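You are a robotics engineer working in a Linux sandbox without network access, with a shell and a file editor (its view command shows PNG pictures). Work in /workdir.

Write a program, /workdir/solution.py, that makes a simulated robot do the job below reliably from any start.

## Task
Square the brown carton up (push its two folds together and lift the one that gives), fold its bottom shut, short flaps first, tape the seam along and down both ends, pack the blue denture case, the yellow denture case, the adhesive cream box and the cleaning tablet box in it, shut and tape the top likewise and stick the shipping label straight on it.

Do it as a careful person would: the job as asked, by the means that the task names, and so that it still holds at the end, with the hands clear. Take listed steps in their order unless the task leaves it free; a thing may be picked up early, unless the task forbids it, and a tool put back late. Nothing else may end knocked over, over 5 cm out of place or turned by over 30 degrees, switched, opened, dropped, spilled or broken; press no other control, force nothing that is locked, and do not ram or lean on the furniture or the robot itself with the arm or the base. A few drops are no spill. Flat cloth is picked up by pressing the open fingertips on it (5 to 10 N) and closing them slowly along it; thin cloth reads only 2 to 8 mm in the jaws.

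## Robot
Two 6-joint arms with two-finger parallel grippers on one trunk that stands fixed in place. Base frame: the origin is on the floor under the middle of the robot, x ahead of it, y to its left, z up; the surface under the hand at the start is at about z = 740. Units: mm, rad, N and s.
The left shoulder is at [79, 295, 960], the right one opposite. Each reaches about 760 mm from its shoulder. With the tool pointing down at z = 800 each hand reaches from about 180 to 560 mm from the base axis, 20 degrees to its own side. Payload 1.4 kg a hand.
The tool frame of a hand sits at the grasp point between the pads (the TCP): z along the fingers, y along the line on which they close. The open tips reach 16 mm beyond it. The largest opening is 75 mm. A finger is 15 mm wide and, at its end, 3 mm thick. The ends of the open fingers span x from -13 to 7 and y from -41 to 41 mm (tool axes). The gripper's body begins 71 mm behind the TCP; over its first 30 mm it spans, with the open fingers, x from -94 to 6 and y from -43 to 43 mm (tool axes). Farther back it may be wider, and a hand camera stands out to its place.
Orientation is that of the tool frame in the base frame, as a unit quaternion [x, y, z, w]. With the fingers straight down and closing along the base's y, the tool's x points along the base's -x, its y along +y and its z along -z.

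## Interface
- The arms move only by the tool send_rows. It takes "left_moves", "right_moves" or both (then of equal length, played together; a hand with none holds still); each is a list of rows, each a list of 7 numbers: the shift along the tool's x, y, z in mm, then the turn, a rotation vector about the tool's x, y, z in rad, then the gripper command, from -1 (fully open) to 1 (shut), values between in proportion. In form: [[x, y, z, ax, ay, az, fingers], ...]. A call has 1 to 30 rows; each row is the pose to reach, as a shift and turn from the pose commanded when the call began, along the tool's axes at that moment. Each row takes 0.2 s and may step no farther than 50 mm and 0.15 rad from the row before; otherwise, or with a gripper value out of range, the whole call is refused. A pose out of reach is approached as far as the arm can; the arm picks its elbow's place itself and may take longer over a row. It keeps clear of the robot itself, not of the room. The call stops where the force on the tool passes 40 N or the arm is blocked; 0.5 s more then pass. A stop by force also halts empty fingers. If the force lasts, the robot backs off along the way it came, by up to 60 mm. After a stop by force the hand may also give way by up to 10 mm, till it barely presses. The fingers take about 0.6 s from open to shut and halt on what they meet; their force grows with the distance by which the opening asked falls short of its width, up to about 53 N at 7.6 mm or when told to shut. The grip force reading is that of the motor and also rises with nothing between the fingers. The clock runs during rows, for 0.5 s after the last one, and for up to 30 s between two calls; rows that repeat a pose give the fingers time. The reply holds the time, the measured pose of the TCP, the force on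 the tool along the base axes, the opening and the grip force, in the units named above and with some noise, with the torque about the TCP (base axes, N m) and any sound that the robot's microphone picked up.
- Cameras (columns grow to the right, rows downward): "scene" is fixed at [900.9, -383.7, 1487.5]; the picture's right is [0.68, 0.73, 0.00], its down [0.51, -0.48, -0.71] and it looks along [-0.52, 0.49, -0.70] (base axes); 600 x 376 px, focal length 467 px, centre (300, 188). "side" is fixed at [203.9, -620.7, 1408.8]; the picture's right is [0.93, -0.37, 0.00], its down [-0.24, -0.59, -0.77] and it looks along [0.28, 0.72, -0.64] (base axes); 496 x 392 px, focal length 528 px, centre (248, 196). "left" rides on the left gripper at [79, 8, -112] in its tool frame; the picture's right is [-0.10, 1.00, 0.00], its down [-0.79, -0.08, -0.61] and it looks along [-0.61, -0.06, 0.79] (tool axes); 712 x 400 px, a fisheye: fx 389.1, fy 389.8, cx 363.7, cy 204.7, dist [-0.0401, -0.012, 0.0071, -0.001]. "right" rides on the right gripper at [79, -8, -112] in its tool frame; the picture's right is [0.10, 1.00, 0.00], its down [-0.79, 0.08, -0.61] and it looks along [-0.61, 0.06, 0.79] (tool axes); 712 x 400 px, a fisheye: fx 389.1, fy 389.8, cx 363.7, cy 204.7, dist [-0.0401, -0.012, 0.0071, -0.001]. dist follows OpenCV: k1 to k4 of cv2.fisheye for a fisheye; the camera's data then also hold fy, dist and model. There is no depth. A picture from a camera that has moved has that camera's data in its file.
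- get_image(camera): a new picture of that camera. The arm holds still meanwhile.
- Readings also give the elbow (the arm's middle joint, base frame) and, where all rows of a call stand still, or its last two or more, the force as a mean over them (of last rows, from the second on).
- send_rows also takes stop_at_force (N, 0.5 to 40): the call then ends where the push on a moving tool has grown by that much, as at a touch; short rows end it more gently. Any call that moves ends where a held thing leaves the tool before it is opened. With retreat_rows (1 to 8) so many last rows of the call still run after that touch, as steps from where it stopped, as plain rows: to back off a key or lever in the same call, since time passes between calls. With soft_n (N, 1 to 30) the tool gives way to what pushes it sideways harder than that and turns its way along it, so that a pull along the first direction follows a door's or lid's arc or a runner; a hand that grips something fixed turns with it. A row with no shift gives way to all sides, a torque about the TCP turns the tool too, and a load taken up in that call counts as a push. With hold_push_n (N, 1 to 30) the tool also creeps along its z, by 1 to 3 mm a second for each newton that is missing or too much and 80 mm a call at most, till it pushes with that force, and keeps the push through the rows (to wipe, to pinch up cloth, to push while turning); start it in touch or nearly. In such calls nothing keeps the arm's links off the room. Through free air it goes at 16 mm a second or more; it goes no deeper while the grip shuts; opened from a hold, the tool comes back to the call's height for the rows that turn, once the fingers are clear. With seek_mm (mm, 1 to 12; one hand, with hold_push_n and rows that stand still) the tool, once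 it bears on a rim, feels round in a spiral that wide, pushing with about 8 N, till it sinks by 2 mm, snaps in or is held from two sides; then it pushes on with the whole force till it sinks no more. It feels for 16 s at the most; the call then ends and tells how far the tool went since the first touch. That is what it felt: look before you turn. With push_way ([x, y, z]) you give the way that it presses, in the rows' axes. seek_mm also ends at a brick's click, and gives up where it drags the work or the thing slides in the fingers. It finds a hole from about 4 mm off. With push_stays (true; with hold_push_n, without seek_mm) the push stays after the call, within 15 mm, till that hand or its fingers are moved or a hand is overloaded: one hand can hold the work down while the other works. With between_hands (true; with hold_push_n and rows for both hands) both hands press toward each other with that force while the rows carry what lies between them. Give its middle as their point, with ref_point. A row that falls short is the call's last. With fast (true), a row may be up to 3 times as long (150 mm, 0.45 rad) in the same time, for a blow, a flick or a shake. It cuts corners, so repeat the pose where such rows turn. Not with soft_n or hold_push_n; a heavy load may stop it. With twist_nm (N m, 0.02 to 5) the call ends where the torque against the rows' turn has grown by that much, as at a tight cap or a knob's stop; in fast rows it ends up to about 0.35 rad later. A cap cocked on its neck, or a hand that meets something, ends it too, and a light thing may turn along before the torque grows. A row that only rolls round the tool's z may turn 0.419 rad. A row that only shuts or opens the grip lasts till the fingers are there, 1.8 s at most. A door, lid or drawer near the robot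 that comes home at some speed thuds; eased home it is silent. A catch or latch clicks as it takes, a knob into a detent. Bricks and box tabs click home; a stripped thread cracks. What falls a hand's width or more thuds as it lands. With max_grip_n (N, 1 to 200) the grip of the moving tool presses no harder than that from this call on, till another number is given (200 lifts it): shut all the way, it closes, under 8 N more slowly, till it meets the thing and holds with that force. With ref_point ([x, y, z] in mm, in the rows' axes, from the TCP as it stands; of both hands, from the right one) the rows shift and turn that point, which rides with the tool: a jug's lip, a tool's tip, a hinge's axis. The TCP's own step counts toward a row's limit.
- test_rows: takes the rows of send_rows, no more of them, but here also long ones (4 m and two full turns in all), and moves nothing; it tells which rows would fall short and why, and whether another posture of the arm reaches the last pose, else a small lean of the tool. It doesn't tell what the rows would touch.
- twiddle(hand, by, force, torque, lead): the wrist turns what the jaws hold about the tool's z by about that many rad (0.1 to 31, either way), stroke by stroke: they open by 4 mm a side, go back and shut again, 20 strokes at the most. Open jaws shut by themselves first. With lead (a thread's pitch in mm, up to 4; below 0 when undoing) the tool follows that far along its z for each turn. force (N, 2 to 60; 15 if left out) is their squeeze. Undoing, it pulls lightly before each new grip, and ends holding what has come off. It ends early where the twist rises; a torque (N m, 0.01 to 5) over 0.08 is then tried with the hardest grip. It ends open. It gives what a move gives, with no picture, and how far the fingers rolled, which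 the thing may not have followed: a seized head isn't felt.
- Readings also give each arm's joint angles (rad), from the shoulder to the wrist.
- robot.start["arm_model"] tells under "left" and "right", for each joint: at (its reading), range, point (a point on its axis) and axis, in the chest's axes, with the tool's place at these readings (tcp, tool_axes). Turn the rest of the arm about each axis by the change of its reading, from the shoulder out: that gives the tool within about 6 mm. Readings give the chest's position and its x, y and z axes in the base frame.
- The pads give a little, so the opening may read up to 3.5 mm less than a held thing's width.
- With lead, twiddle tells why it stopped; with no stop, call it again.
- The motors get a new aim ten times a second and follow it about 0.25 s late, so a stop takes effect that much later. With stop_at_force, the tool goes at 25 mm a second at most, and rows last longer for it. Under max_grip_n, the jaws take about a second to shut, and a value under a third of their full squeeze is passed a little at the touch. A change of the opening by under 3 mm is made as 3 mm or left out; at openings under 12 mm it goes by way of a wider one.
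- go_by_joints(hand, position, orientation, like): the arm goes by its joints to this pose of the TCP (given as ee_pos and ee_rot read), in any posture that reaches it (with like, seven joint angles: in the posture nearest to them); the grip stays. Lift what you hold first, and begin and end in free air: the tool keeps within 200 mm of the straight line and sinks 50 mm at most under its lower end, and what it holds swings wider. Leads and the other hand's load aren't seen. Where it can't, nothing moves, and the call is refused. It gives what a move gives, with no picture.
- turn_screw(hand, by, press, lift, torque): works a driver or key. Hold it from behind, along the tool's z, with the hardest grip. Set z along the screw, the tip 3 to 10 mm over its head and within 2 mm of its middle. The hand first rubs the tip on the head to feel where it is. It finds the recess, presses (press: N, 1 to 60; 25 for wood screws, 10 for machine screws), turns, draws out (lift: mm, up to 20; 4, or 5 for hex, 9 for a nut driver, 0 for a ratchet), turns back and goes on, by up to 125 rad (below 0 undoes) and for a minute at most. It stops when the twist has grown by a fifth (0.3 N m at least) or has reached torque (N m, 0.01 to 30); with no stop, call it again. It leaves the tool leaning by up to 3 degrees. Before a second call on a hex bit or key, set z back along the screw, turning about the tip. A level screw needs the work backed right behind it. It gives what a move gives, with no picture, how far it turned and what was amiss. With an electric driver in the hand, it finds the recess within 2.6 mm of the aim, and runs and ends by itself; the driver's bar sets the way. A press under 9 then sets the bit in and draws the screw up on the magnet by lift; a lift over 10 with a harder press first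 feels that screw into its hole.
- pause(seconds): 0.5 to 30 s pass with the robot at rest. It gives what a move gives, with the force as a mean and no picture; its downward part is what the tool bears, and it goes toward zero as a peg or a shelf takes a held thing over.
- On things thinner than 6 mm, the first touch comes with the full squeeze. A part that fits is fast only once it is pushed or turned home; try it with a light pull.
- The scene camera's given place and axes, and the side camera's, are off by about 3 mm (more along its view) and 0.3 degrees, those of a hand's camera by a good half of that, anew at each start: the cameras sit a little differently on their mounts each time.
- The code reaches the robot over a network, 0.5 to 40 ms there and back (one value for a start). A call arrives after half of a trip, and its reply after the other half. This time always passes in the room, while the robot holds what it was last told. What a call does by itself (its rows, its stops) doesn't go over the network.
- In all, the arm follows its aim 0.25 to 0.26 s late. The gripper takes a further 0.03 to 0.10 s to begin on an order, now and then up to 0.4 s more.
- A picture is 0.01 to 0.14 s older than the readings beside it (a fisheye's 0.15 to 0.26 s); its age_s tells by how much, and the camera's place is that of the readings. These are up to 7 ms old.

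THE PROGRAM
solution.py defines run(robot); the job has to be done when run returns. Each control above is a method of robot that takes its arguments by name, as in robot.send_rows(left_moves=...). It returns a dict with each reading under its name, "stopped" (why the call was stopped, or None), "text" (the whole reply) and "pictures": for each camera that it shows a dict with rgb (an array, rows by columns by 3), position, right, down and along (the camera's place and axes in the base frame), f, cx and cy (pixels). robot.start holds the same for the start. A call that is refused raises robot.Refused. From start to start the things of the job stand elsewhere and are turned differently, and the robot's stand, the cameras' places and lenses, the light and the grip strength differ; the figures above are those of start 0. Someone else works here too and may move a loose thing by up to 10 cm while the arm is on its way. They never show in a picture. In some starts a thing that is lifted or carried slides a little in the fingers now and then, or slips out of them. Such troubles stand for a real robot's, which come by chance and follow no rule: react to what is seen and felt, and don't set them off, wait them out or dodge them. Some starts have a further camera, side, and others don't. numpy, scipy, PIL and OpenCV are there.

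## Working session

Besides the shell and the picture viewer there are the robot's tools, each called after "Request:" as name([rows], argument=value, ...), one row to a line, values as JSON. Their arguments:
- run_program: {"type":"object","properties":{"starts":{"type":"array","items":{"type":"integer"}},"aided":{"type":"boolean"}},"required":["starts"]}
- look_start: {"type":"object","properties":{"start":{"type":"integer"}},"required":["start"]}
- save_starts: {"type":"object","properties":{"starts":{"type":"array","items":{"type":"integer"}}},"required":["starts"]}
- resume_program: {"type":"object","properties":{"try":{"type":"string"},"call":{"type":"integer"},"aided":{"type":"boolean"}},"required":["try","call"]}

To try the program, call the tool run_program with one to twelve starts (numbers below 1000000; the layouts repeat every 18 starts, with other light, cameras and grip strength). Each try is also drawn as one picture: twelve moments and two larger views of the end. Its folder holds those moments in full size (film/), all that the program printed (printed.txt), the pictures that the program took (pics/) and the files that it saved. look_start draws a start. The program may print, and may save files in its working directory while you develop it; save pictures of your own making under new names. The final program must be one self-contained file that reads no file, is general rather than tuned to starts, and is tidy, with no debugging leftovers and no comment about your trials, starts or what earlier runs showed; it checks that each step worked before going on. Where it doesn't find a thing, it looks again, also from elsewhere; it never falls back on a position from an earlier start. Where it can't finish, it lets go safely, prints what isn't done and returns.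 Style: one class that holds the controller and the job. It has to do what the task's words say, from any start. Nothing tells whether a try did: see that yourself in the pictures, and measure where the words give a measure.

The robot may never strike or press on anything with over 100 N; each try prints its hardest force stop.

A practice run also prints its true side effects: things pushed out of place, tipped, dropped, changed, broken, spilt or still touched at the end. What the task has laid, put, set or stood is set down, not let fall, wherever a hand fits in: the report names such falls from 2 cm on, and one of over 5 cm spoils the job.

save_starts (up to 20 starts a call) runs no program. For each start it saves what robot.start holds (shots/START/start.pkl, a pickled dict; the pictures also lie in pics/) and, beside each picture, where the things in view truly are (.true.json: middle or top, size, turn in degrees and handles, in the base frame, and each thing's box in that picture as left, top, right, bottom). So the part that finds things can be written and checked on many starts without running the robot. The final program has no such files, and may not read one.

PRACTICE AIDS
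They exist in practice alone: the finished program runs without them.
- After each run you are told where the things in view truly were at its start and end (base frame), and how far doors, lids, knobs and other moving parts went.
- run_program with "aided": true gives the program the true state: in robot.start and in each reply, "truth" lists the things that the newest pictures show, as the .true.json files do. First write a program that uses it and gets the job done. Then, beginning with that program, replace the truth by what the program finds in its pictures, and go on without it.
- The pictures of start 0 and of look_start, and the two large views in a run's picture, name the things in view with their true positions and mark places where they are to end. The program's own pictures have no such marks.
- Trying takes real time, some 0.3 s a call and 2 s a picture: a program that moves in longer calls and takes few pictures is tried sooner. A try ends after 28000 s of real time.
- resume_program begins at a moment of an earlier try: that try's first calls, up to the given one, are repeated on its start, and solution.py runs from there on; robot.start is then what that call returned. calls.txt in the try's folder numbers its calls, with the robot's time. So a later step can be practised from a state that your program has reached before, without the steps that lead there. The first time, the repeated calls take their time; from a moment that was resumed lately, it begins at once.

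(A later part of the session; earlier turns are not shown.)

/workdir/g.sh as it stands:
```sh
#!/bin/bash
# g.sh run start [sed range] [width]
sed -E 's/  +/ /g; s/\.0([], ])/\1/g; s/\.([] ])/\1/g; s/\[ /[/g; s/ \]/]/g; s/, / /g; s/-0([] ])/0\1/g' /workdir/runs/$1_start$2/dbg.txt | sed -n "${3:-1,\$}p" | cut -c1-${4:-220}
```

```bash
cd /workdir && cat f/60_gun.py f/85_job.py
```

```text
    # The tape gun

    def gun_reach(self, gun, *facings):
        """How much room the left hand has to take the gun those ways round."""
        grips = joined(*(withdrawn(within(gun, gun_grip(facing)), vec(0, 70)) for facing in facings))
        return self.gaps(self.spheres("left", grips, 55), self.room("gun"), table=TABLE - 20).min(-1)

    def take_gun(self, facing):
        def plan():
            if self.gun_reach(self.at["gun"], facing) < -18:
                raise RuntimeError("the tape gun is out of reach")
            return "left", 55, withdrawn(within(self.at["gun"], gun_grip(facing)), vec(70, 30, 0))

        for _ in range(4):
            _, path = self.approach("gun", plan)
            self.follow(15, left=row(path, [0, 1]))
            self.move(5, left=row(path, 2))
            self.show("at gun", "l", self.at["gun"])  #DEV
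            for squeeze in 7, 14, 25, 38, 200:  # by degrees, so that the heavy gun comes straight without a jolt
                self.jaws("left", 0, max_grip_n=squeeze)
            high = (self.pose("left")[0] - self.goal["left"][0]) * EZ
            self.hold("left", "gun", shifted(inverse(gun_grip(facing)), high))
            out = way_out("gun", self.at["gun"])
            say("out", out) if any(out) else 0  #DEV
            self.follow(18, left=shifted(row(path, 2), vec(*out, vec(4, 70) if any(out) else 70)))
            if self.grips("left"):
                return
            self.hold("left", None)
            self.move(left=row(path, 0))
            self.seek("gun")
        raise RuntimeError("the tape gun can't be taken")

    def check_gun(self, views):
        """Sees with the hand's own camera how far the gun has slid in the jaws, and with the other's how its roller
        has swung. Tells whether it sits well enough for taping."""
        def seat(slid, sunk, swung):
            return within((vec(slid, 0, sunk), turn(EY, swung)), self.seat["left"])

        def seen(name, *off):
            return shape(name, within(self.pose("left"), seat(*off)))

        if not self.grips("left"):
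            raise RuntimeError("the tape gun has left the jaws")
        own, other = ([{**view, "clear": view["clear nearby"]}] for view in views[:2])
        (slid, *_), quality = self.fit("gun", lambda *off: seen("gun", *off), (0, 0, 0), (12, 6, 12), own, [])
        slid *= quality > FAINT
        first = quality  #DEV
        fits = (self.fit("tape", lambda swung: seen("tape", slid, 0, swung), [guess], [span], other, [])
                for guess, span in ((0, 7), (-19, 12)))
        swung = next((found[0] for found, quality in fits if quality > GLIMPSED), 0)
        if abs(swung) < 6:
            self.hold("left", "gun", seat(slid, 0, swung))
        g, t = within(self.pose("left"), self.seat["left"]), TRUTH.get("red tape gun")  #DEV
        e0, e1 = ((vec(*t["centre"]) - g[0]) @ g[1], (vec(*t["handles"][0]) - g[0]) @ g[1]) if t else (EX, -EX)  #DEV
        say("  held", self.calls, slid, "q%d" % (100 * first), swung, "true x", e0[0] - 2.4, "roller", e0[2] + (e0[2] - e1[2]) * 142 / (e0[0] - e1[0]))  #DEV
        return abs(swung) < 6

    def ready_gun(self):
        """Lays the gun where the left hand can take it the other way round, as it must for taping."""
        def score(*where):
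            gun = within(self.bench, level(*where, SHAPES["gun"][1]))
            laid = spheres_at(gun, GUN_SPHERES)
            spare = least(self.gun_reach(gun, 1, -1), clearance(laid, self.room("gun")),
                          self.on_bench(spheres_at(gun, GUN_SPHERES[3:])), 15)
            aside = ((laid[0] - self.bench[0]) @ self.bench[1][:, 1]).min((-1, -2))
            return spare + aside / 10

        if self.gun_home is None or self.gun_reach(self.at["gun"], 1) < -4:
            where, _ = search(score, (-110, 80), (150, 340), (-90, -10))
            self.stage("gun rest %s %d" % (where, search.best))  #DEV
            self.take_gun(-1)
            self.gun_home = self.gun_home or self.at["gun"]
            self.lay("left", within(self.bench, level(*where, SHAPES["gun"][1])))

    def return_gun(self):
        self.stage("return gun")  #DEV
        self.take_gun(-1)
        self.lay("left", self.gun_home)
        self.seek("gun")
        if apart(self.at["gun"], self.gun_home) > 25:
            raise RuntimeError("the tape gun isn't back in its place")

    def taping_room(self, carton, swing):
        """How much room the gun and the left arm have along the seam."""
        gun, room = gun_on(carton, *np.vstack(list(SEAM.values())).T[:3], swing), self.room("carton")
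        arm = self.spheres("left", within(gun, gun_grip(1)), laden=False)
        return least(self.gaps(arm, room).min(-1), clearance(spheres_at(gun, GUN_SPHERES), room))

    def taping_place(self):
        """A place for the carton, at which the left hand can draw the gun over it and the right hand can hold it.
        Once the carton is packed, the place also leaves room to fetch the label."""
        room, high = self.room("carton"), self.at["carton"][0][2]
        grips = joined(*(within(self.at["gun"], gun_grip(facing)) for facing in (1, -1)))
        taking = all_of(self.spheres("left", grips, 55, laden=False))

        def score(x, y, yaw, swing, *peel):
            place = level(x, y, yaw, high)
            holding = across_seam(place, vec(15, 15, -15), vec(-30, 92, 14), vec(60, 50, 0), vec(58, 38, 38))
            holder = self.gaps(self.spheres("right", holding, 14), room).min(-1)
            gaps = vec(self.taping_room(place, swing) + 5, holder + 12, self.carton_room(x, y, yaw),
                       clearance(taking, [body(place, 100)])).clip(max=35)
            label = least(self.labelling_room(place, 35, *peel) - 5, 0) if peel else 0
            cramped = (425 - np.hypot(x - 60, y + 300)).clip(0) / 2 + (-45 - y).clip(0) / 3
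            unusual = np.hypot(x - 390, y - 40) / 20 + abs(yaw - 28) / 5 + abs(holder_skew(place)) / 1.5 + swing
            if len(x) == 1: say("   ", gaps[0], label, cramped[0])  #DEV
            return gaps.min(-1) + gaps.mean(-1) + label - (cramped + unusual)[:, 0]

        bounds = (300, 500), (-120, 260), (0, 45), (0, 12), *(LABEL_GRIPS if self.load else ())
        where, _ = search(score, *bounds, crowd=16 * len(bounds), rounds=14)
        say("station", where, search.best); score(*where[:, None, None])  #DEV
        return level(*where[:3], high)

    def tape(self):
        """Draws the gun up the near end, along the seam and down the far end, and tips it there to cut.
        Tells how often the tape was heard to run on each of the three."""
        def gun(*where):
            swings = np.arange(13)
            swing = np.argmax(least(self.taping_room(self.at["carton"], swings[:, None]), 10) - swings / 2)
            self.swing = swing  #DEV
            return self.holding("left", gun_on(self.at["carton"], *where, swing))

        def roll(part):
            self.heard, roller = "", within(self.seat["left"], (ROLLER, EYE))[0]
            for *where, along, up in SEAM[part]:
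                self.press("left", self.at["carton"][1] @ vec(along, 0, up), roller)
                self.follow(12 if along or up else 25, left=gun(*where))
                self.show("tape", "l", self.at["carton"])  #DEV
                if self.behind("left") > 40 or not self.grips("left"):
                    raise RuntimeError("the tape gun doesn't go along the seam")
            sounds.append(self.heard.replace("heard: ", "").replace("rip", "r").replace("snap", "S")); say("swing", self.swing) if self.swing and "end" in part else 0  #DEV
            return self.heard.count("rip")

        def bring():
            for _ in range(4):
                self.travel("left", gun(*SEAM["near end"][0][:3]))
                self.settle(*HANDS, rounds=1)
                views = self.look()
                if self.check_gun(views):
                    return self.spot_carton(views[1:])
                self.stage("REGRIP")  #DEV
                self.lay("left", self.at["gun"])
                self.take_gun(1)
            raise RuntimeError("the tape gun droops in the jaws")

        sounds = []  #DEV
        near = top = 0
        for spare in 2, 1, 0:
            bring()
            near += roll("near end")
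            reached = within(inverse(self.at["carton"]), (self.point("left", self.push["left"][1]), EYE))[0]
            shoved = np.clip(reached[0] - SEAM["near end"][-1][0], 0, 12)
            self.put_carton(within(self.at["carton"], (shoved * EX, EYE)))
            top += roll("near top")
            if top > 1 and near * ("snap" not in self.heard) >= spare:
                break
            self.relax("left")
            self.move(left=gun(vec(-40, -40, -135), vec(64, 85, 85), 85))
        else:
            raise RuntimeError("the tape doesn't stick")
        self.lift_off()
        top += roll("top")
        self.move(right=across_seam(self.at["carton"], -15, vec(100, 14), vec(50, 25)))
        self.follow(12, right=across_seam(self.at["carton"], -15, 14, 3))
        self.press("right", -11 * EZ, HEEL)
        self.settle("right", rounds=1)
        self.spot_carton(self.look("right", *self.offset))
        far = roll("far end") + roll("cut")
        self.relax("left")
        self.move(left=gun(vec(114, 150, 150), vec(7, 7, 90), 58))
        self.lift_off()
        say("TAPED", " / ".join(sounds))  #DEV
        return vec(near, top, far)

    def close_end(self):
        """Shuts and tapes the upper end; goes over it again while tape is missing and more still sticks."""
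        laid = 0
        for _ in range(3):
            self.ready_gun()
            self.shut_end()
            self.stage("take gun")  #DEV
            self.take_gun(1)
            self.stage("tape")  #DEV
            more = self.tape()
            laid += more
            self.lay("left", self.at["gun"])
            self.seek("carton")
            if self.upper.min() > 70 and all(laid >= ((2, 10, 2) if more.any() else (1, 7, 1))):
                return self.put_carton(self.at["carton"], np.full(4, 90))
        raise RuntimeError("the tape doesn't hold")

    # The job

    def let_go(self):
        """Puts back what the hands carry, and draws them off what they touch."""
        self.relax(*HANDS)
        for hand in sorted(HANDS, key=lambda hand: not self.held[hand]):
            with contextlib.suppress(RuntimeError, self.robot.Refused):
                self.give_way(hand, 25)
                if self.held[hand] and self.grips(hand):
                    self.lay(hand, self.at[self.held[hand]])
                self.hold(hand, None)
                self.jaws(hand, max(self.opening[hand], 25), max_grip_n=200)
                if clearance(self.standing(hand), self.room()) < 20:
                    self.move(**{hand: shifted(withdrawn(self.goal[hand], vec(30, 70)), times(vec(4, 25), EZ))})

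    def achieve(self, step):
        """Does a step of the job, after a trouble anew from what is seen. Gives the first trouble if it fails."""
        troubles = []
        while len(troubles) < 4:
            try:
                if any(self.held.values()):
                    raise RuntimeError("a hand isn't free")
                if troubles and "carton" in self.at:
                    self.spot("gun", self.seek("carton"))
                return step()
            except Exception as trouble:
                if type(trouble) is not RuntimeError: import traceback; say("CRASH", traceback.format_exc())  #DEV
                self.stage("TROUBLE " + str(trouble)); self.peek()  #DEV
                troubles.append(trouble)
                self.let_go()
        return troubles[0]

    def work(self):
        steps = {
            "finding the things": self.get_bearings,
            "squaring the carton": self.square_up,
            "laying the tape gun ready": self.ready_gun,
            "standing the carton on end": self.stand_up,
            "nothing": lambda: None,  #DEV
            "shutting and taping its bottom": self.close_end,
            "turning it over": self.turn_over,
            "packing it": self.pack,
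            "shutting and taping its top": self.close_end,
            "sticking the label on": self.stick_label,
        }
        steps = dict(list(steps.items())[FIRST:LAST])  #DEV
        for k, step in enumerate(steps.values()):
            if trouble := self.achieve(step):
                print(f"Not done, as {trouble}:", ", ".join(list(steps)[k:]))
                self.stage("FAILED " + str(trouble))  #DEV
                break
        if LAST < 11: return self.stage("END")  #DEV
        if self.gun_home and (trouble := self.achieve(self.return_gun)):
            print(f"Not done, as {trouble}: putting the tape gun back")
        self.stage("END")  #DEV
```

```bash
cd /workdir && cat f/20_arm.py
```

```text
class Packer:
    """The controller of both arms, and the job."""

    def __init__(self, robot):
        self.robot, self.now = robot, robot.start
        self.home = {hand: self.angles(hand) for hand in HANDS}
        # How the arms and cameras are off from what they read.
        self.error = {hand: arm_error(hand, self.home[hand]) for hand in HANDS}
        self.mount = {hand: within(inverse(chain(hand, self.home[hand])[0]), camera_pose(self.now["pictures"][hand]))
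                      for hand in HANDS}
        self.offset = {camera: np.zeros(3) for camera in self.now["pictures"] if camera not in HANDS}
        if NOSIDE: self.offset.pop("side", 0)  #DEV
        self.grey = {}
        # Each hand's last command, and the true pose that it aims at.
        self.sent = {hand: self.reading(hand) for hand in HANDS}
        self.goal = {hand: self.pose(hand) for hand in HANDS}
        self.opening = {hand: min(self.now[hand + "_opening"], 75) for hand in HANDS}
        # What leads the command past the goal: corrections, the joints' friction, a push, and a force across that.
        self.bias = {hand: np.zeros(6) for hand in HANDS}
        self.drag = {hand: np.zeros(6) for hand in HANDS}
        self.push = {hand: (np.zeros(3), TIP) for hand in HANDS}
        self.rub = {hand: np.zeros(3) for hand in HANDS}
        self.held, self.seat, self.carried, self.weight = {}, {}, {}, {}
        # The things' poses and boxes; what is in and on the carton, its flaps' angles, and how far it is out of square.
        self.at, self.things = {}, {}
        self.load, self.upper, self.lower, self.shear = {}, np.zeros(4), np.zeros(4), -88
        self.maybe = []  # how else the carton may lie, if the last move failed
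        self.bench = self.carton_home = self.station = level(420, 110, 0)
        self.gun_home, self.higher, self.heard = None, 1, ""
        for hand in HANDS:
            self.hold(hand, None)

    # The arms

    def call(self, name, **arguments):
        self.now = {**self.now, **getattr(self.robot, name)(**arguments)}
        self.heard += "".join(line for line in self.now["text"].splitlines() if line.startswith("heard"))
        self.noted(name, arguments)  #DEV

    def reading(self, hand):
        return vec(*self.now[hand + "_ee_pos"]), Rotation.from_quat(self.now[hand + "_ee_rot"]).as_matrix()

    def angles(self, hand):
        return deg(np.delete(self.now[hand + "_joint angles"], 2))

    def lag(self, hand):
        return solve(hand, self.sent[hand])[0] - self.angles(hand)

    def link_angles(self, hand):
        """The motors' angles, less what the gears give under the load."""
        lag = self.lag(hand)
        return self.angles(hand) - 0.04 * lag - vec(0.12, 0, 0, 0, 0, 0) * np.tanh(10 * lag)

    def pose(self, hand):
        return true_pose(hand, self.link_angles(hand), self.error[hand])

    def point(self, hand, spot=TIP):
        return within(self.pose(hand), (spot, EYE))[0]

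    def behind(self, hand):
        return size(self.pose(hand)[0] - self.goal[hand][0])

    def torque(self, hand, q, load):
        return apply(jacobian(hand, q, load[1])[..., :3], load[0])

    def resume(self, hand):
        """Makes the pose where the hand stands its command again."""
        place, axes = self.sent[hand] = self.reading(hand)
        orientation = Rotation.from_matrix(axes).as_quat()
        with contextlib.suppress(self.robot.Refused):
            self.call("go_by_joints", hand=hand, position=place.tolist(), orientation=orientation.tolist())
        self.goal[hand], self.bias[hand] = self.pose(hand), np.zeros(6)

    def command(self, hand, path):
        """The joint angles to ask for, led past the path by as much as friction and loads hold the arm back."""
        q, drags = motor_angles(hand, joined(self.goal[hand], path), self.error[hand])[0], []
        for change in np.diff(q, axis=0):
            self.drag[hand] = np.clip(self.drag[hand] + change / 0.2, -1, 1)
            drags.append(self.drag[hand])
        loads = self.weight[hand], (self.push[hand][0] + self.rub[hand], self.push[hand][1])
        torque = sum(self.torque(hand, q, load) for load in loads)
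        lead = self.bias[hand] + (torque + 0.75 * friction(q, torque) * (drags[:1] + drags)) / STIFFNESS
        lead += times(np.linspace(1, 0, len(q)) ** 2, solve(hand, self.sent[hand])[0] - q[0] - lead[0])
        self.goal[hand] = row(path, -1)
        return np.clip(q + lead, JOINT_LOW + 0.3, JOINT_HIGH - 0.3)

    def send(self, paths, **options):
        """Plays the paths' rows; tells whether nothing stopped them."""
        commands = {hand: self.command(hand, path) for hand, path in paths.items()}
        counts = np.max([strides(chain(hand, q)[0], 45, 8) for hand, q in commands.items()], 0).astype(int) + 1
        marks = np.concatenate([k + np.arange(1, n + 1) / n for k, n in enumerate(counts)])
        for part in np.array_split(marks, -(-len(marks) // 30)):
            moves = {}
            for hand, q in commands.items():
                path = chain(hand, vec(*(np.interp(part, np.arange(len(q)), joint) for joint in q.T)))[0]
                place, axes = within(inverse(self.sent[hand]), path)
                fingers = np.full(len(part), 1 - self.opening[hand] / 37.5)
                moves[hand + "_moves"] = np.c_[place, rad(spun(axes)), fingers].tolist()
                self.sent[hand] = row(path, -1)
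            self.call("send_rows", **moves, **options)
            if self.now["stopped"] or "out of reach" in self.now["text"]:
                let_go = "left the tool" in self.now["text"]
                for hand in HANDS if self.now["stopped"] else paths:
                    self.resume(hand)
                reached = sum(size(rows(path)[0] - self.goal[hand][0]) for hand, path in paths.items()).argmin()
                rest = {hand: row(path, slice(reached, None)) for hand, path in paths.items()}
                return let_go and self.send(rest, **options)
        return True

    def spaced(self, paths, step):
        """The paths from the hands' goals on, with equal numbers of rows at most one step apart."""
        count = max(len(rows(path)[0]) for path in paths.values())
        ways = {hand: joined(self.goal[hand], row(path, np.minimum(np.arange(count), len(rows(path)[0]) - 1)))
                for hand, path in paths.items()}
        steps = np.max([strides(way, step, min(step / 2.5, 7)) for way in ways.values()], 0).astype(int) + 1
        leg, share = np.repeat(np.arange(count), steps), np.concatenate([np.arange(1, n + 1) / n for n in steps])
        return {hand: between(row(way, leg), row(way, leg + 1), share) for hand, way in ways.items()}

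    def move(self, step=15, **paths):
        return self.send(self.spaced(paths, step))

    def correct(self, hand):
        """Leads the arm on by what it still lacks of its goal; while it pushes, only by a force across the push."""
        q, (force, spot) = self.link_angles(hand), self.push[hand]
        lack = motor_angles(hand, self.goal[hand], self.error[hand])[0] - q
        if force.any():
            motion, plane = jacobian(hand, q, spot)[:, :3], np.linalg.svd(force[None])[2][1:]
            motion = motion @ plane.T
            compliance = motion.T @ (motion / STIFFNESS[:, None])
            rub = plane @ self.rub[hand] + 0.7 * np.linalg.solve(compliance, lack @ motion)
            self.rub[hand] = rub @ plane / max(1, size(rub) / 12)
        else:
            torque = STIFFNESS * (self.bias[hand] + 0.8 * lack)
            self.bias[hand] = torque / max(1, *np.abs(torque / MOST_TORQUE)) / STIFFNESS

    def settle(self, *hands, rounds=2):
        for _ in range(rounds):
            for hand in hands:
                self.correct(hand)
            self.send({hand: self.goal[hand] for hand in hands})

    def follow(self, step=8, **paths):
        """Goes along the paths row by row, and corrects the arms after each. It ends where one is held back."""
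        paths = self.spaced(paths, step)
        for k in range(len(next(iter(paths.values()))[0])):
            if not self.send({hand: row(path, k) for hand, path in paths.items()}) or max(map(self.behind, paths)) > 25:
                say("BLOCKED", self.calls, *map(self.behind, paths))  #DEV
                if getattr(self, "strict", 0) and "truth" in self.now and type(self.robot).__name__ != "Fake": self.show("", "lr"); self.peek(); raise SystemError("blocked")  #DEV
                return False
            for hand in paths:
                self.correct(hand)
        return True

    def press(self, hand, force, spot=TIP):
        self.push[hand], self.rub[hand] = (np.array(force, float), spot), self.rub[hand] * np.any(force)

    def relax(self, *hands):
        for hand in hands:
            self.push[hand], self.rub[hand], self.bias[hand] = (np.zeros(3), TIP), np.zeros(3), np.zeros(6)

    def give_way(self, hand, most):
        """Takes the command back to the hand, if something holds that back by more than the most."""
        if self.behind(hand) > most:
            say("GIVEWAY", self.calls, self.behind(hand))  #DEV
            self.move(**{hand: self.pose(hand)})

    def jaws(self, hand, opening, **options):
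        self.opening[hand] = opening
        self.send({hand: row(self.goal[hand], [0] * 5)}, **options)
        return self.now[hand + "_opening"]

    def hold(self, hand, name, seat=(np.zeros(3), EYE)):
        """Notes what the hand carries, and how that sits in it."""
        self.held[hand], self.seat[hand], self.things[name] = name, seat, []
        self.carried[hand] = np.c_[spheres_at(seat, BULKS[name])]
        self.weight[hand] = GUN_WEIGHT * (name == "gun") * EZ, within(seat, (18 * EX, EYE))[0]

    def grips(self, hand):
        return self.now[hand + "_opening"] > 12

    def holding(self, hand, path):
        """The tool's path that takes what it carries along that path."""
        return within(path, inverse(self.seat[hand]))

    def lay(self, hand, pose):
        """Sets what the hand carries down on the table."""
        name, grip = self.held[hand], self.holding(hand, pose)
        way = shifted(grip, vec(*way_out(name, pose), vec(70, 62, 4)))
        self.travel(hand, row(way, 0))
        self.follow(15, **{hand: row(way, [1, 2])})
        self.hold(hand, None)
        self.relax(hand)
        self.move(1, **{hand: grip})
        self.jaws(hand, min(self.now[hand + "_opening"] + 34, 75), max_grip_n=200)
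        self.move(**{hand: withdrawn(grip, 70)})
        self.put(name, pose)

    # Keeping clear

    def spheres(self, hand, path, opening=0, laden=True):
        """Spheres that cover the arm and its load along a path, the fingertips first, and its margin to the limits."""
        path = rows(path)
        q, margin = motor_angles(hand, path, self.error[hand])
        finger = FINGER + (0, opening / 2, 0, 0)
        fingers = np.stack([finger, finger * (1, -1, 1, 1)], 1).reshape(-1, 4)
        tool = np.vstack([fingers, PALM] + [self.carried[hand]] * laden)
        _, axes, (shoulder, elbow, fourth, wrist) = chain(hand, q + self.error[hand][:6])
        forearm = -230 * (axes @ turn(EY, -q[..., 3]))[..., 2]
        arm = [(wrist - 62 * axes[..., 0], 42), ((wrist + fourth) / 2 - 45 * axes[..., 0], 30),
               (elbow, 67), (0.4 * shoulder + 0.6 * elbow, 38)]
        arm += [(fourth + share * forearm, 43) for share in np.linspace(0, 1, 5)]
        links = np.stack([centre for centre, _ in arm], -2) + self.error[hand][6:9]
        centres = np.concatenate([path[0][..., None, :] + tool[:, :3] @ back(path[1]), links], -2)
        return centres, np.r_[tool[:, 3], [radius for _, radius in arm]], margin

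    def standing(self, hand):
        return self.spheres(hand, self.goal[hand], self.opening[hand])

    def room(self, *without):
        return TRUNK + [box for name, boxes in self.things.items() if name not in without for box in boxes]

    def put(self, name, pose):
        self.at[name], self.things[name] = pose, [within(pose, box) for box in HULLS[name]]

    def put_carton(self, pose, upper=None):
        """Notes where the carton is, and how the flaps at the end that its z points to stand."""
        self.upper = self.upper if upper is None else vec(*upper)
        below = 48 + 70 * cos(self.lower.min())
        half = vec(97 + 70 * abs(sin(self.shear)), 3 + 70 * cos(self.shear), 24 + below / 2)
        bulk = within(pose, (vec(0, 0, 24 - below / 2), EYE, half))
        self.at["carton"], self.things["carton"] = pose, [bulk, *panels(pose, self.shear, self.upper)[1::3]]

    def gaps(self, spheres, boxes, arms=(), table=TABLE):
        """For each pose, the least distance from the limits, the table, the boxes and other arms."""
        return least(2.5 * spheres[2] - 5, (spheres[0][..., 2] - spheres[1]).min(-1) - table,
                     *(box_gap(spheres, box).min(-1) for box in boxes), *(sphere_gap(spheres, arm) - 6 for arm in arms))

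    def slant_gaps(self, spheres, *boxes):
        """The same for boxes that the fingertips touch: near the tips, a small distance counts for more."""
        share = np.clip(size(spheres[0] - spheres[0][..., :4, :].mean(-2, keepdims=True)) / 150, 0.05, 1)
        return least(*((box_gap(spheres, box) / share)[..., TIP_SPHERES:].min(-1) for box in boxes))

    def plan_pair(self, arm, *bounds):
        """For each hand, the parameters at which arm gives it the best score, with its spheres clear of the other's."""
        ways, others = {}, []
        for hand in HANDS * 2:
            def score(*way):
                spheres, own = arm(hand, *way)
                return own + least(30, *(sphere_gap(spheres, other).min(-1) for other in others)) - 30

            ways[hand], _ = search(score, *bounds, crowd=64)
            others = [arm(hand, *ways[hand][:, None, None])[0]]
            say("pair", hand, ways[hand], search.best)  #DEV
        return ways

    def travel(self, hand, pose, opening=None, tries=2):
        """Goes through free air, along a curve of the joints that keeps clear of everything."""
        opening = self.opening[hand] if opening is None else opening
        boxes, other = self.room(), [self.standing(OTHER[hand])]
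        first, last = motor_angles(hand, joined(self.goal[hand], pose), self.error[hand])[0]

        def curve(bulge, count=int(24 + abs(last - first).max() / 6)):
            t, bulge = np.linspace(0, 1, count)[:, None], vec(*bulge)
            q = first + (last - first) * t + 3 * t * (1 - t) * ((1 - t) * bulge[..., :6] + t * bulge[..., 6:])
            return true_pose(hand, np.clip(q, JOINT_LOW, JOINT_HIGH), self.error[hand])

        def score(*bulge):
            path = curve(bulge)
            gaps = self.gaps(self.spheres(hand, path, max(opening, self.opening[hand])), boxes, other)
            run = np.cumsum(size(np.diff(path[0], axis=-2, prepend=path[0][..., :1, :])), -1)
            wanted = least(35, gaps[..., :1] + run / 4, gaps[..., -1:] + (run[..., -1:] - run) / 4)
            cost = np.abs(vec(*bulge)).sum((-1, -2)) / 25 + run[..., -1] / 100
            return ((gaps - wanted) * 50 / (wanted.clip(5) + 15)).min(-1) - cost

        bulge, best = np.zeros(12), score(*np.zeros((12, 1, 1)))[0]
        for reach in (20, 45, 80):
            if best < -9 - reach / 10:
                wider = search(score, *[(-reach, reach)] * 12, crowd=48, rounds=10)
                bulge, best = max((bulge, best), wider, key=lambda found: found[1])
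        G = self.gaps(self.spheres(hand, curve(bulge, 61), opening), boxes, other); say("travel", hand, round(best), vec(G[0], G.min(), G[-1]).round()) if best < -30 or G[-1] < -3 or G.min() < min(G[0], G[-1], 15) - 3 else 0  #DEV
        if best < -100 or self.gaps(self.spheres(hand, pose, opening), boxes, other) < -25:
            raise RuntimeError(f"the {hand} arm finds no way")
        self.relax(hand)
        self.opening[hand] = opening
        path = curve(bulge, 201)
        pace = (self.gaps(self.spheres(hand, path, opening), boxes, other)[1:] / 35).clip(0.35, 1)
        spent = np.cumsum(strides(path, 28, 6) / pace + 0.015)
        marks = np.searchsorted(spent, np.linspace(0, spent[-1], int(spent[-1]) + 1)[1:]) + 1
        self.send({hand: row(path, marks)})
        self.give_way(hand, 45)
        if apart(self.goal[hand], pose) > 30:
            if tries == 1:
                raise RuntimeError(f"the {hand} arm is stopped on its way")
            self.travel(hand, pose, tries=tries - 1)

    def travel_both(self, poses, opening):
        def gap(hand):
            return sphere_gap(self.spheres(hand, poses[hand], opening), self.standing(OTHER[hand])).min()

        first = max(HANDS, key=gap)
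        self.make_way(first, poses[first])
        for hand in first, OTHER[first]:
            self.travel(hand, poses[hand], opening)

    def make_way(self, hand, path, *avoid):
        """Takes the other hand aside if it is near this one's path, the way there, or those spheres."""
        ends = motor_angles(hand, joined(self.goal[hand], row(path, 0)), self.error[hand])[0]
        midway = true_pose(hand, np.linspace(*ends, 5)[2:4], self.error[hand])
        avoid = *avoid, self.spheres(hand, joined(midway, path), 45)
        if min(sphere_gap(all_of(spheres), self.standing(OTHER[hand])).min() for spheres in avoid) < 58:
            self.watch(OTHER[hand], self.at["carton"][0], *avoid, far=450)
```

```bash
cd /workdir && cat t_rec.py; python3 t_rec.py 110_start385 343 414 | cut -c1-200
```

```text
"""t_rec.py RUN_START from to [pic]: readings of recorded calls; saves their pictures side by side in /tmp/rec.png"""
import sys; from replay import records; import numpy as np, cv2
d,a0,a1=sys.argv[1],int(sys.argv[2]),int(sys.argv[3]); pics=[]
np.set_printoptions(precision=1,suppress=True)
for n,(name,a,out) in enumerate(records('runs/'+d)):
    if n>a1: break
    if n>=a0 and isinstance(out,dict):
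        if name=='get_image': pics.append(out['pictures'][a['camera']]['rgb']); print(n,'image',a['camera']); continue
        print(n,out['time'],name[:5],{k[:5]:(len(v) if 'moves' in k else v) for k,v in a.items() if k not in('position','orientation')},*[(h[0],out[h+'_ee_pos'],out[h+'_contact_force'],out[h+'_opening'],out[h+'_grip_force']) for h in('left','right') if h+'_moves' in a],(out.get('stopped') or '')[:30])
if pics:
    pics=[cv2.resize(p,(712,400)) for p in pics]; pics+= [pics[0]*0]*(len(pics)%2)
    cv2.imwrite('/tmp/rec.png',np.vstack([np.hstack(pics[i:i+2]) for i in range(0,len(pics),2)])[...,::-1])
343 image left
344 529.6 send_ {'left_': 1} ('l', [343.5, 294.0, 826.9], [5.4, 1.1, -0.2], 55.0, 0.0) 
345 530.4 send_ {'left_': 1} ('l', [346.4, 296.0, 816.3], [0.7, -0.2, 2.2], 55.0, 0.0) 
346 531.1 send_ {'left_': 1} ('l', [342.8, 295.9, 800.7], [0.2, -0.6, 2.0], 55.0, 0.1) 
347 531.8 send_ {'left_': 1} ('l', [345.9, 296.2, 788.6], [0.8, -0.4, 2.2], 55.0, 0.1) 
348 533.7 send_ {'left_': 7} ('l', [344.7, 297.9, 758.4], [0.8, 0.5, 2.0], 55.0, 0.1) 
349 537.4 send_ {'left_': 5, 'max_g': 7} ('l', [344.2, 298.6, 757.4], [0.4, 0.0, 1.8], 22.2, 7.9) 
350 538.9 send_ {'left_': 5, 'max_g': 14} ('l', [344.0, 298.6, 757.4], [0.1, -0.4, 0.7], 21.8, 15.9) 
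351 540.5 send_ {'left_': 5, 'max_g': 25} ('l', [344.1, 298.6, 757.4], [0.5, 0.1, 1.4], 21.8, 23.1) 
352 542.0 send_ {'left_': 5, 'max_g': 38} ('l', [344.1, 298.6, 757.4], [0.5, -0.4, 0.6], 21.8, 33.8) 
353 543.5 send_ {'left_': 5, 'max_g': 200} ('l', [344.1, 298.6, 757.4], [0.4, -0.8, 1.6], 21.8, 56.2) 
354 544.2 send_ {'left_': 1} ('l', [347.7, 297.7, 776.4], [-0.4, -0.5, -2.6], 23.8, 0.2) 
355 544.9 send_ {'left_': 1} ('l', [344.5, 296.7, 791.4], [-0.4, 1.2, -6.7], 21.8, 56.7) 
356 545.6 send_ {'left_': 1} ('l', [346.3, 295.9, 812.6], [-0.9, 1.4, -6.9], 21.8, 56.6) 
357 546.3 send_ {'left_': 1} ('l', [345.6, 294.9, 828.3], [-0.7, 0.3, -6.7], 21.8, 57.3) 
358 553.1 send_ {'left_': 18} ('l', [356.7, 102.9, 971.7], [0.5, 0.1, -5.9], 21.8, 57.2) 
359 557.0 send_ {'left_': 17} ('l', [311.7, -100.5, 1117.7], [0.1, 1.0, -3.4], 21.8, 57.2) 
360 557.8 send_ {'left_': 1, 'right': 1} ('l', [310.6, -101.6, 1120.0], [0.0, 0.6, -2.8], 21.8, 57.1) ('r', [438.3, -18.0, 927.9], [4.3, 4.3, 12.5], 13.3, 0.0) 
361 558.8 pause {'secon': 0.5} 
362 image left
363 image right
364 image scene
365 image side
366 567.2 send_ {'left_': 17} ('l', [388.7, 173.5, 1082.6], [-1.6, -1.0, -5.2], 21.8, 57.6) 
367 571.1 send_ {'left_': 17} ('l', [342.6, 295.9, 829.0], [-2.7, -0.4, -4.4], 21.8, 57.1) 
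368 571.9 send_ {'left_': 1} ('l', [345.3, 296.4, 821.1], [-3.0, -0.3, -2.8], 21.8, 57.1) 
369 572.6 send_ {'left_': 1} ('l', [344.6, 295.2, 804.1], [0.0, 1.1, -2.3], 21.8, 57.0) 
370 573.3 send_ {'left_': 1} ('l', [345.7, 295.1, 790.1], [-0.2, 1.6, -2.0], 21.8, 57.1) 
371 574.0 send_ {'left_': 1} ('l', [347.0, 292.7, 778.5], [-2.8, 1.8, 0.2], 21.8, 56.8) 
372 574.7 send_ {'left_': 1} ('l', [347.8, 293.1, 776.8], [-4.7, 1.5, 16.0], 21.8, 56.6) 
373 576.2 send_ {'left_': 5} ('l', [347.4, 293.5, 775.8], [-6.2, 0.4, 23.2], 21.8, 56.8) 
374 578.0 send_ {'left_': 5, 'max_g': 200} ('l', [343.2, 293.9, 756.2], [1.9, 1.3, 0.5], 55.8, 0.1) 
375 579.5 send_ {'left_': 5} ('l', [344.3, 295.6, 825.7], [-0.8, -0.5, -1.9], 55.8, 0.1) 
376 580.6 send_ {'left_': 3} ('l', [344.3, 295.0, 826.0], [-0.9, -0.2, -2.8], 55.8, 0.1) 
377 581.6 pause {'secon': 0.5} 
378 image left
379 582.4 send_ {'left_': 1} ('l', [344.9, 293.6, 825.8], [-1.6, 1.3, -0.2], 55.8, 0.0) 
380 583.1 send_ {'left_': 1} ('l', [348.7, 292.4, 817.2], [1.1, 1.1, 2.5], 55.8, 0.0) 
381 583.8 send_ {'left_': 1} ('l', [346.8, 292.6, 802.1], [0.6, 0.5, 2.3], 55.8, 0.1) 
382 584.5 send_ {'left_': 1} ('l', [348.0, 293.2, 787.9], [-0.7, -0.5, 2.2], 55.8, 0.0) 
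383 586.5 send_ {'left_': 7} ('l', [347.3, 292.2, 757.5], [-0.2, -0.2, 1.3], 55.8, 0.1) 
384 590.2 send_ {'left_': 5, 'max_g': 7} ('l', [347.5, 291.8, 758.0], [1.0, 0.4, 0.1], 22.2, 8.5) stopped in row 4 (left hand): 
385 590.9 go_by {'hand': 'left'} 
386 591.6 go_by {'hand': 'right'} 
387 593.2 send_ {'left_': 5, 'max_g': 7} ('l', [347.3, 293.1, 757.9], [-0.7, -0.4, 1.9], 21.8, 8.7) 
388 594.7 send_ {'left_': 5, 'max_g': 14} ('l', [347.2, 293.1, 757.8], [-0.6, -0.6, 0.5], 21.8, 8.4) 
389 596.2 send_ {'left_': 5, 'max_g': 25} ('l', [347.3, 293.0, 757.8], [-1.4, 0.2, 2.4], 21.8, 22.2) 
390 597.7 send_ {'left_': 5, 'max_g': 38} ('l', [347.3, 293.0, 757.8], [-2.6, 0.3, 2.0], 21.8, 34.3) 
391 599.2 send_ {'left_': 5, 'max_g': 200} ('l', [347.3, 293.1, 757.8], [-2.3, 0.4, 2.9], 21.8, 56.5) 
392 600.0 send_ {'left_': 1} ('l', [345.5, 292.6, 772.6], [-1.6, -0.7, -5.4], 21.8, 56.5) 
393 600.7 send_ {'left_': 1} ('l', [350.1, 293.0, 795.1], [-0.4, -0.7, -6.7], 21.8, 56.5) 
394 601.4 send_ {'left_': 1} ('l', [348.0, 292.5, 812.1], [-1.0, -1.0, -6.5], 21.8, 57.0) 
395 602.1 send_ {'left_': 1} ('l', [348.0, 293.6, 828.8], [0.0, -0.9, -7.9], 21.8, 57.3) 
396 610.9 send_ {'left_': 18} ('l', [372.4, 136.1, 975.8], [0.4, 0.7, 0.1], 0.0, 41.7) stopped in row 17 (left hand):
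397 611.6 go_by {'hand': 'left'} 
398 612.4 go_by {'hand': 'right'} 
399 617.1 send_ {'left_': 21} ('l', [310.7, -100.1, 1163.1], [0.6, -0.3, 2.5], 0.0, 42.0) 
400 618.4 send_ {'left_': 4} ('l', [307.9, -93.1, 1211.0], [-0.2, 0.4, -3.8], 0.0, 41.7) 
401 619.9 send_ {'left_': 5} ('l', [310.3, -100.5, 1164.1], [1.1, 0.5, 1.8], 0.0, 41.6) 
402 621.2 send_ {'left_': 4} ('l', [307.1, -94.3, 1212.9], [-1.1, -0.1, -3.7], 0.0, 42.1) 
403 622.5 send_ {'left_': 4} ('l', [298.7, -85.6, 1262.4], [-0.4, 0.5, -2.3], 0.0, 41.9) 
404 624.1 send_ {'left_': 5, 'max_g': 200} ('l', [303.8, -91.6, 1231.6], [0.7, -0.4, 1.2], 25.0, 0.0) 
405 625.6 send_ {'right': 5, 'max_g': 200} ('r', [434.4, -5.3, 953.6], [-0.4, -0.3, 1.6], 24.6, 0.1) 
406 627.6 send_ {'right': 7} ('r', [446.4, -54.4, 1023.9], [-8.8, 0.0, -1.6], 24.6, 0.1) 
407 633.0 send_ {'left_': 24} ('l', [353.3, 110.2, 1062.2], [-6.9, -2.4, -3.2], 74.9, 0.0) 
408 635.8 send_ {'right': 11} ('r', [355.5, -175.0, 1041.4], [4.0, -1.2, 1.0], 74.5, 0.2) 
409 636.8 pause {'secon': 0.5} 
410 image left
411 image right
412 image scene
413 image side
414 640.3 send_ {'right': 10} ('r', [438.1, -46.9, 1023.3], [-8.0, 0.4, -0.8], 13.7, 0.0) 
```

```bash
cd /workdir && ./g.sh 110 391 | grep -n "" | sed -n '150,400p' | grep -v " push \| hoist " | cut -c1-170
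```

```text
150:503 gap 148 |l [-1 74 36] e [-1 0 -2] 1 F [0 -7 0] |r [3 -74 42] e [3 -1 4] 1 F [0 7 0]
151: seen 512 carton q87
152:STAGE 512 731s the long flaps don't stay out
153:pair left [0 0 0.6] 20.0
154:pair right [26.7 -0.1 -0.4] 19.3
155:pair left [0 0.1 0.6] 20.0
156:pair right [26.7 -0.1 -0.4] 19.3
157:518 spread |l [-2 97 78] e [-2 3 3] 1 F [1 -1 0] |r [8 -97 79] e [1 -1 3] 1 F [1 1 0]
158: seen 527 carton q89
159:STAGE 527 753s blue denture case
160:plan blue denture case left 4.8
161:STAGE 527 753s the carton doesn't get to its place
162:set [414.2 48.2 39] left 25.0
163:532 gripped |l [392 131 872] e [0 1 -2] 0 F [0 0 1]
164:535 set |l [362 109 872] e [-2 0 -2] 0 F [0 1 2]
165: seen 544 carton q93
166:plan blue denture case left 4.8
167: seen 547 blue d q95
168:553 at blue denture case |l [-6 3 6] e [2 2 1] 1 F [0 0 0]
169:width 58.0
170:563 down |l [50 30 -2] e [-2 2 0] 0 F [0 -1 0]
171: item [-401.9 205.2 -783] 0
172: seen 573 carton q81
173: in [74.2 31.7 87.6] q77
174: inside [-346 226 -791] [0]
175:STAGE 573 821s yellow denture case
176:plan yellow denture case left -3.9
177:plan yellow denture case left -3.9
178:fetch left 6.7
179: seen 576 yellow q63
180:581 at yellow denture case |l [2 -4 4] e [0 -4 3] 1 F [0 -1 -1]
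181:width 63.8
182:588 down |l [266 74 -26] e [2 -1 0] 1 F [0 0 2]
183: item [-608.9 153.3 -763.9] 0
184: seen 598 carton q89
185: in [-44.2 -8 0] q36
186: seen 605 yellow q97
187: inside [-347 226 -791] [0]
188:STAGE 605 878s yellow denture case
189:plan yellow denture case left 11.3
190: seen 609 yellow q94
191:615 at yellow denture case |l [0 0 7] e [0 0 1] 0 F [0 0 1]
192:width 57.8
193:625 down |l [-32 -28 0] e [1 0 2] 0 F [0 0 1]
194: item [-314.9 254.5 -783] 0
195: seen 635 carton q88
196: in [-31.5 -35.6 3] q84
197: inside [-347 229 -791] [-347 229 -791] [0 0]
198:STAGE 635 930s cleaning tablet box
199:plan cleaning tablet box right -25.5
200:STAGE 635 930s the carton doesn't get to its place
201:set [414.4 -102.7 50.6] left 25.0
202:watch right [548.7 29.1 60 -114.8] 14.4
203:641 gripped |l [362 109 873] e [0 0 -1] 0 F [0 0 0]
204:644 set |l [353 -52 874] e [-1 1 0] 0 F [1 -1 0]
205: seen 653 carton q90
206:plan cleaning tablet box right -16.7
207:fetch left 12.0
208: seen 656 cleani q95
209:662 at cleaning tablet box |l [1 1 -1] e [-1 2 -6] 1 F [0 0 2]
210:width 44.0
211:669 down |l [306 106 -27] e [1 0 0] 1 F [-1 0 1]
212: item [-479.1 284.1 -759] 0
213: seen 679 carton q89
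214: in [-28 34 0] q29
215: seen 686 cleani q98
216: inside [-176 390 -791] [-176 390 -791] [0 0]
217:STAGE 686 1017s cleaning tablet box
218:plan cleaning tablet box right -7.6
219:STAGE 686 1017s the carton doesn't get to its place
220:set [420.8 -56.3 38.9] left 25.0
221:692 gripped |l [354 -53 873] e [0 1 -1] 0 F [0 0 0]
222:695 set |l [371 3 874] e [-1 -1 0] 0 F [1 1 -1]
223: seen 704 carton q91
224:plan cleaning tablet box right -7.6
225:fetch left 12.0
226: seen 707 cleani q96
227:712 at cleaning tablet box |l [-2 0 3] e [-2 0 -2] 0 F [0 0 1]
228:width 44.0
229:719 down |l [234 139 -29] e [-2 2 -2] 1 F [0 0 3]
230: item [-523.9 176.3 -759] 0
231: seen 729 carton q92
232: in [-28 34 0] q40
233: seen 736 cleani q98
234: inside [-289 313 -791] [-289 313 -791] [0 0]
235:STAGE 736 1093s cleaning tablet box
236:plan cleaning tablet box right -28.7
237:plan cleaning tablet box right -28.7
238:fetch left 12.0
239: seen 740 cleani q96
240:745 at cleaning tablet box |l [0 2 4] e [0 2 -1] 0 F [1 0 -1]
241:width 44.0
242:753 down |l [234 149 -26] e [0 0 1] 0 F [0 -1 1]
243: item [-522.2 164 -759] 0
244: seen 763 carton q92
245: in [-31.2 34 0] q39
246: seen 770 cleani q98
247: inside [-292 307 -791] [-292 307 -791] [0 0]
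248:STAGE 770 1154s cleaning tablet box
249:plan cleaning tablet box right -27.6
250:plan cleaning tablet box right -27.6
251:fetch left 12.0
252: seen 774 cleani q96
253:779 at cleaning tablet box |l [0 1 3] e [0 1 -2] 0 F [1 0 -1]
254:width 44.2
255:786 down |l [208 131 -25] e [2 1 2] 1 F [0 0 1]
256: item [-497.8 176.6 -759] 0
257: seen 796 carton q92
258: in [-28 34 0] q40
259: seen 803 cleani q96
260: inside [-289 311 -791] [-289 311 -791] [0 0]
261:STAGE 803 1214s cleaning tablet box
262:plan cleaning tablet box right -19.4
263:STAGE 803 1214s the carton doesn't get to its place
264:set [407.8 -127.6 47.9] left 25.0
265:809 gripped |l [372 1 873] e [0 0 -1] 0 F [0 0 0]
266:812 set |l [351 -75 873] e [0 1 -1] 0 F [0 -1 1]
267: seen 821 carton q87
268:plan cleaning tablet box right -7.4
269:travel right -10 [46 -4 -4]
270: seen 825 cleani q96
271:830 at cleaning tablet box |r [-8 2 4] e [0 3 0] 0 F [2 -1 0]
272:width 44.2
273:841 down |r [-32 29 2] e [6 -4 6] 1 F [1 1 -3]
274: item [-150.3 356 -782] 0
275: seen 851 carton q89
276: in [-26 25.7 -4.4] q55
277: inside [-180 389 -791] [-180 389 -791] [-180 389 -791] [0 0 0]
278:STAGE 851 1297s adhesive cream box
279:plan adhesive cream box right -3.7
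280:STAGE 851 1297s the carton doesn't get to its place
281:set [392.1 113.3 68] left 25.0
282:857 gripped |l [352 -74 872] e [0 0 -2] 0 F [0 0 0]
283:860 set |l [319 143 872] e [-2 1 -2] 1 F [0 0 1]
284: seen 869 carton q85
285:plan adhesive cream box left -1.1
286:fetch right 8.2
287: seen 872 adhesi q95
288:877 at adhesive cream box |r [-25 -7 -3] e [0 1 -2] 0 F [0 0 0]
289:width 28.8
290:883 down |r [-284 -81 -36] e [1 3 1] 1 F [-1 -1 1]
291: item [44.4 425.3 -754.7] 0
292: seen 893 carton q86
293: in [-53.4 24.1 126.2] q56
294: seen 900 adhesi q98
295: inside [-257 313 -791] [-257 313 -791] [-257 313 -791] [0 0 0]
296:STAGE 900 1390s adhesive cream box
297:plan adhesive cream box right 12.0
298: seen 904 adhesi q93
299:910 at adhesive cream box |r [1 4 -2] e [1 4 -2] 1 F [0 0 2]
300:width 29.2
301:919 down |r [-17 -1 19] e [0 1 0] 0 F [0 -1 0]
302: item [-240.2 315.1 -810.6] 0
303: seen 929 carton q78
304: in [-28.9 -8.5 93.9] q40
305: inside [-258 313 -791] [-258 313 -791] [-258 313 -791] [-258 313 -791] [0 0 0 0]
306:STAGE 929 1439s the long flaps don't stay folded
307:STAGE 929 1439s the short flaps don't stay folded
308:station [425.8 43.7 25.2 0 23.4 34.3 0.2] 67.6
309: [35 35 35 35] [0] [0]
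310:STAGE 929 1439s the carton doesn't get to its place
311:set [425.8 43.7 25.2] left 25.0
312:934 gripped |l [319 143 873] e [0 0 -1] 0 F [-1 2 4]
313:937 set |l [393 114 873] e [1 0 -1] 1 F [0 -1 0]
314: seen 946 carton q88
315:pair left [-0.3 -30.4 -109.8 -11.4 8.3] 11.5
316:pair right [18.4 1 150.9 -9.3 20.8] 11.2
317:pair left [-0.9 -30.5 -108.2 -7.5 7.1] 11.5
318:pair right [15.6 5 146.1 -7.1 24.1] 10.8
319:965 short 121 |l [55 5 21] e [2 5 -2] 2 F [2 0 -3] |r [-54 -5 21] e [-1 -5 -2] 1 F [-1 -1 -3]
320: seen 973 carton q85
321:STAGE 973 1517s long flaps
322:station [426.1 44.2 25.4 0 20.1 29.3 0.2] 67.7
323: [35 35 35 35] [0] [0]
324:long [74.1 -75.9 -27.1 -0.2 22.7] 12.4
325:978 gripped |r [-61 -84 93] e [0 0 0] 0 F [-1 0 0]
326:981 set |r [-61 -86 94] e [0 -2 1] 1 F [2 1 -1]
327:991 shorts |l [1 20 43] e [1 -3 1] 0 F [0 -2 -1]
328:1006 roll |l [-2 24 42] e [-2 2 0] 1 F [1 0 0] |r [-60 -26 73] e [1 3 1] 1 F [-2 -1 -3]
329:second [-1.3 13.1 -28.8 36.9 -6.6 -7.4] 12.3
330:1010 outside |l [1 116 90] e [-1 1 0] 0 F [0 1 1] |r [-60 -26 73] e [1 3 1] 1 F [-2 -1 -3]
343:1024 both |l [5 17 88] e [3 -1 44] 7 F [-3 -8 -20] |r [-61 -21 147] e [0 2 -1] 0 F [2 0 -1]
344: seen 1032 carton q84
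345:STAGE 1032 1585s the long flaps don't stay folded
346:STAGE 1032 1585s long flaps
347:station [426.1 44.2 25.4 0 20.1 29.3 0.2] 67.7
348: [35 35 35 35] [0] [0]
349:long [77 -75.5 -16.3 0 19.6] 3.9
350:1037 gripped |r [-60 -46 90] e [0 0 0] 0 F [-1 0 0]
351:1040 set |r [-59 -49 90] e [1 -3 0] 1 F [2 2 -1]
352:second [-1.3 7.6 -9.5 -36.6 -4.4 1.2] 15.7
353:1043 outside |l [1 94 99] e [0 -2 0] 0 F [0 0 1] |r [-59 -49 90] e [1 -3 0] 1 F [2 2 -1]
366:1057 both |l [1 -18 45] e [0 -36 1] 7 F [-1 -1 -3] |r [-59 -20 148] e [1 3 -1] 0 F [0 0 0]
367: seen 1065 carton q79
368:STAGE 1065 1634s the long flaps don't stay folded
369:STAGE 1065 1634s long flaps
370:station [426.1 44.2 25.4 0 20.1 29.3 0.2] 67.7
371: [35 35 35 35] [0] [0]
372:long [78.3 -45.4 -28.9 0 36.4] -0.5
373:1070 gripped |r [-29 -45 89] e [1 -1 0] 0 F [0 0 0]
374:1073 set |r [-28 -47 90] e [2 -3 0] 1 F [-4 2 -1]
375:second [0 -0.1 0.2 -16 -0.7 0.3] 17.9
376:BLOCKED 1076 31.2
377:1076 outside |l [0 40 114] e [0 -7 31] 4 F [0 1 -15] |r [-28 -47 90] e [2 -3 1] 1 F [-4 2 -1]
390:1090 both |l [-1 15 89] e [-1 -3 44] 3 F [2 -1 -36] |r [-29 -21 149] e [0 1 0] 0 F [-1 0 0]
391: seen 1098 carton q93
392:STAGE 1098 1686s hold
393:1102 down |r [16 22 125] e [1 -1 2] 0 F [1 0 -1]
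394:1105 down |r [16 50 115] e [1 0 4] 1 F [-1 1 -2]
395:BLOCKED 1108 26.1
396:1108 down |r [15 46 110] e [0 7 27] 5 F [2 3 -10]
397:BLOCKED 1109 34.0
398:1109 down |r [15 45 109] e [0 10 34] 6 F [3 3 -11]
399:BLOCKED 1111 40.2
400:1111 hold |r [16 36 103] e [1 10 40] 6 F [2 0 -16]
```

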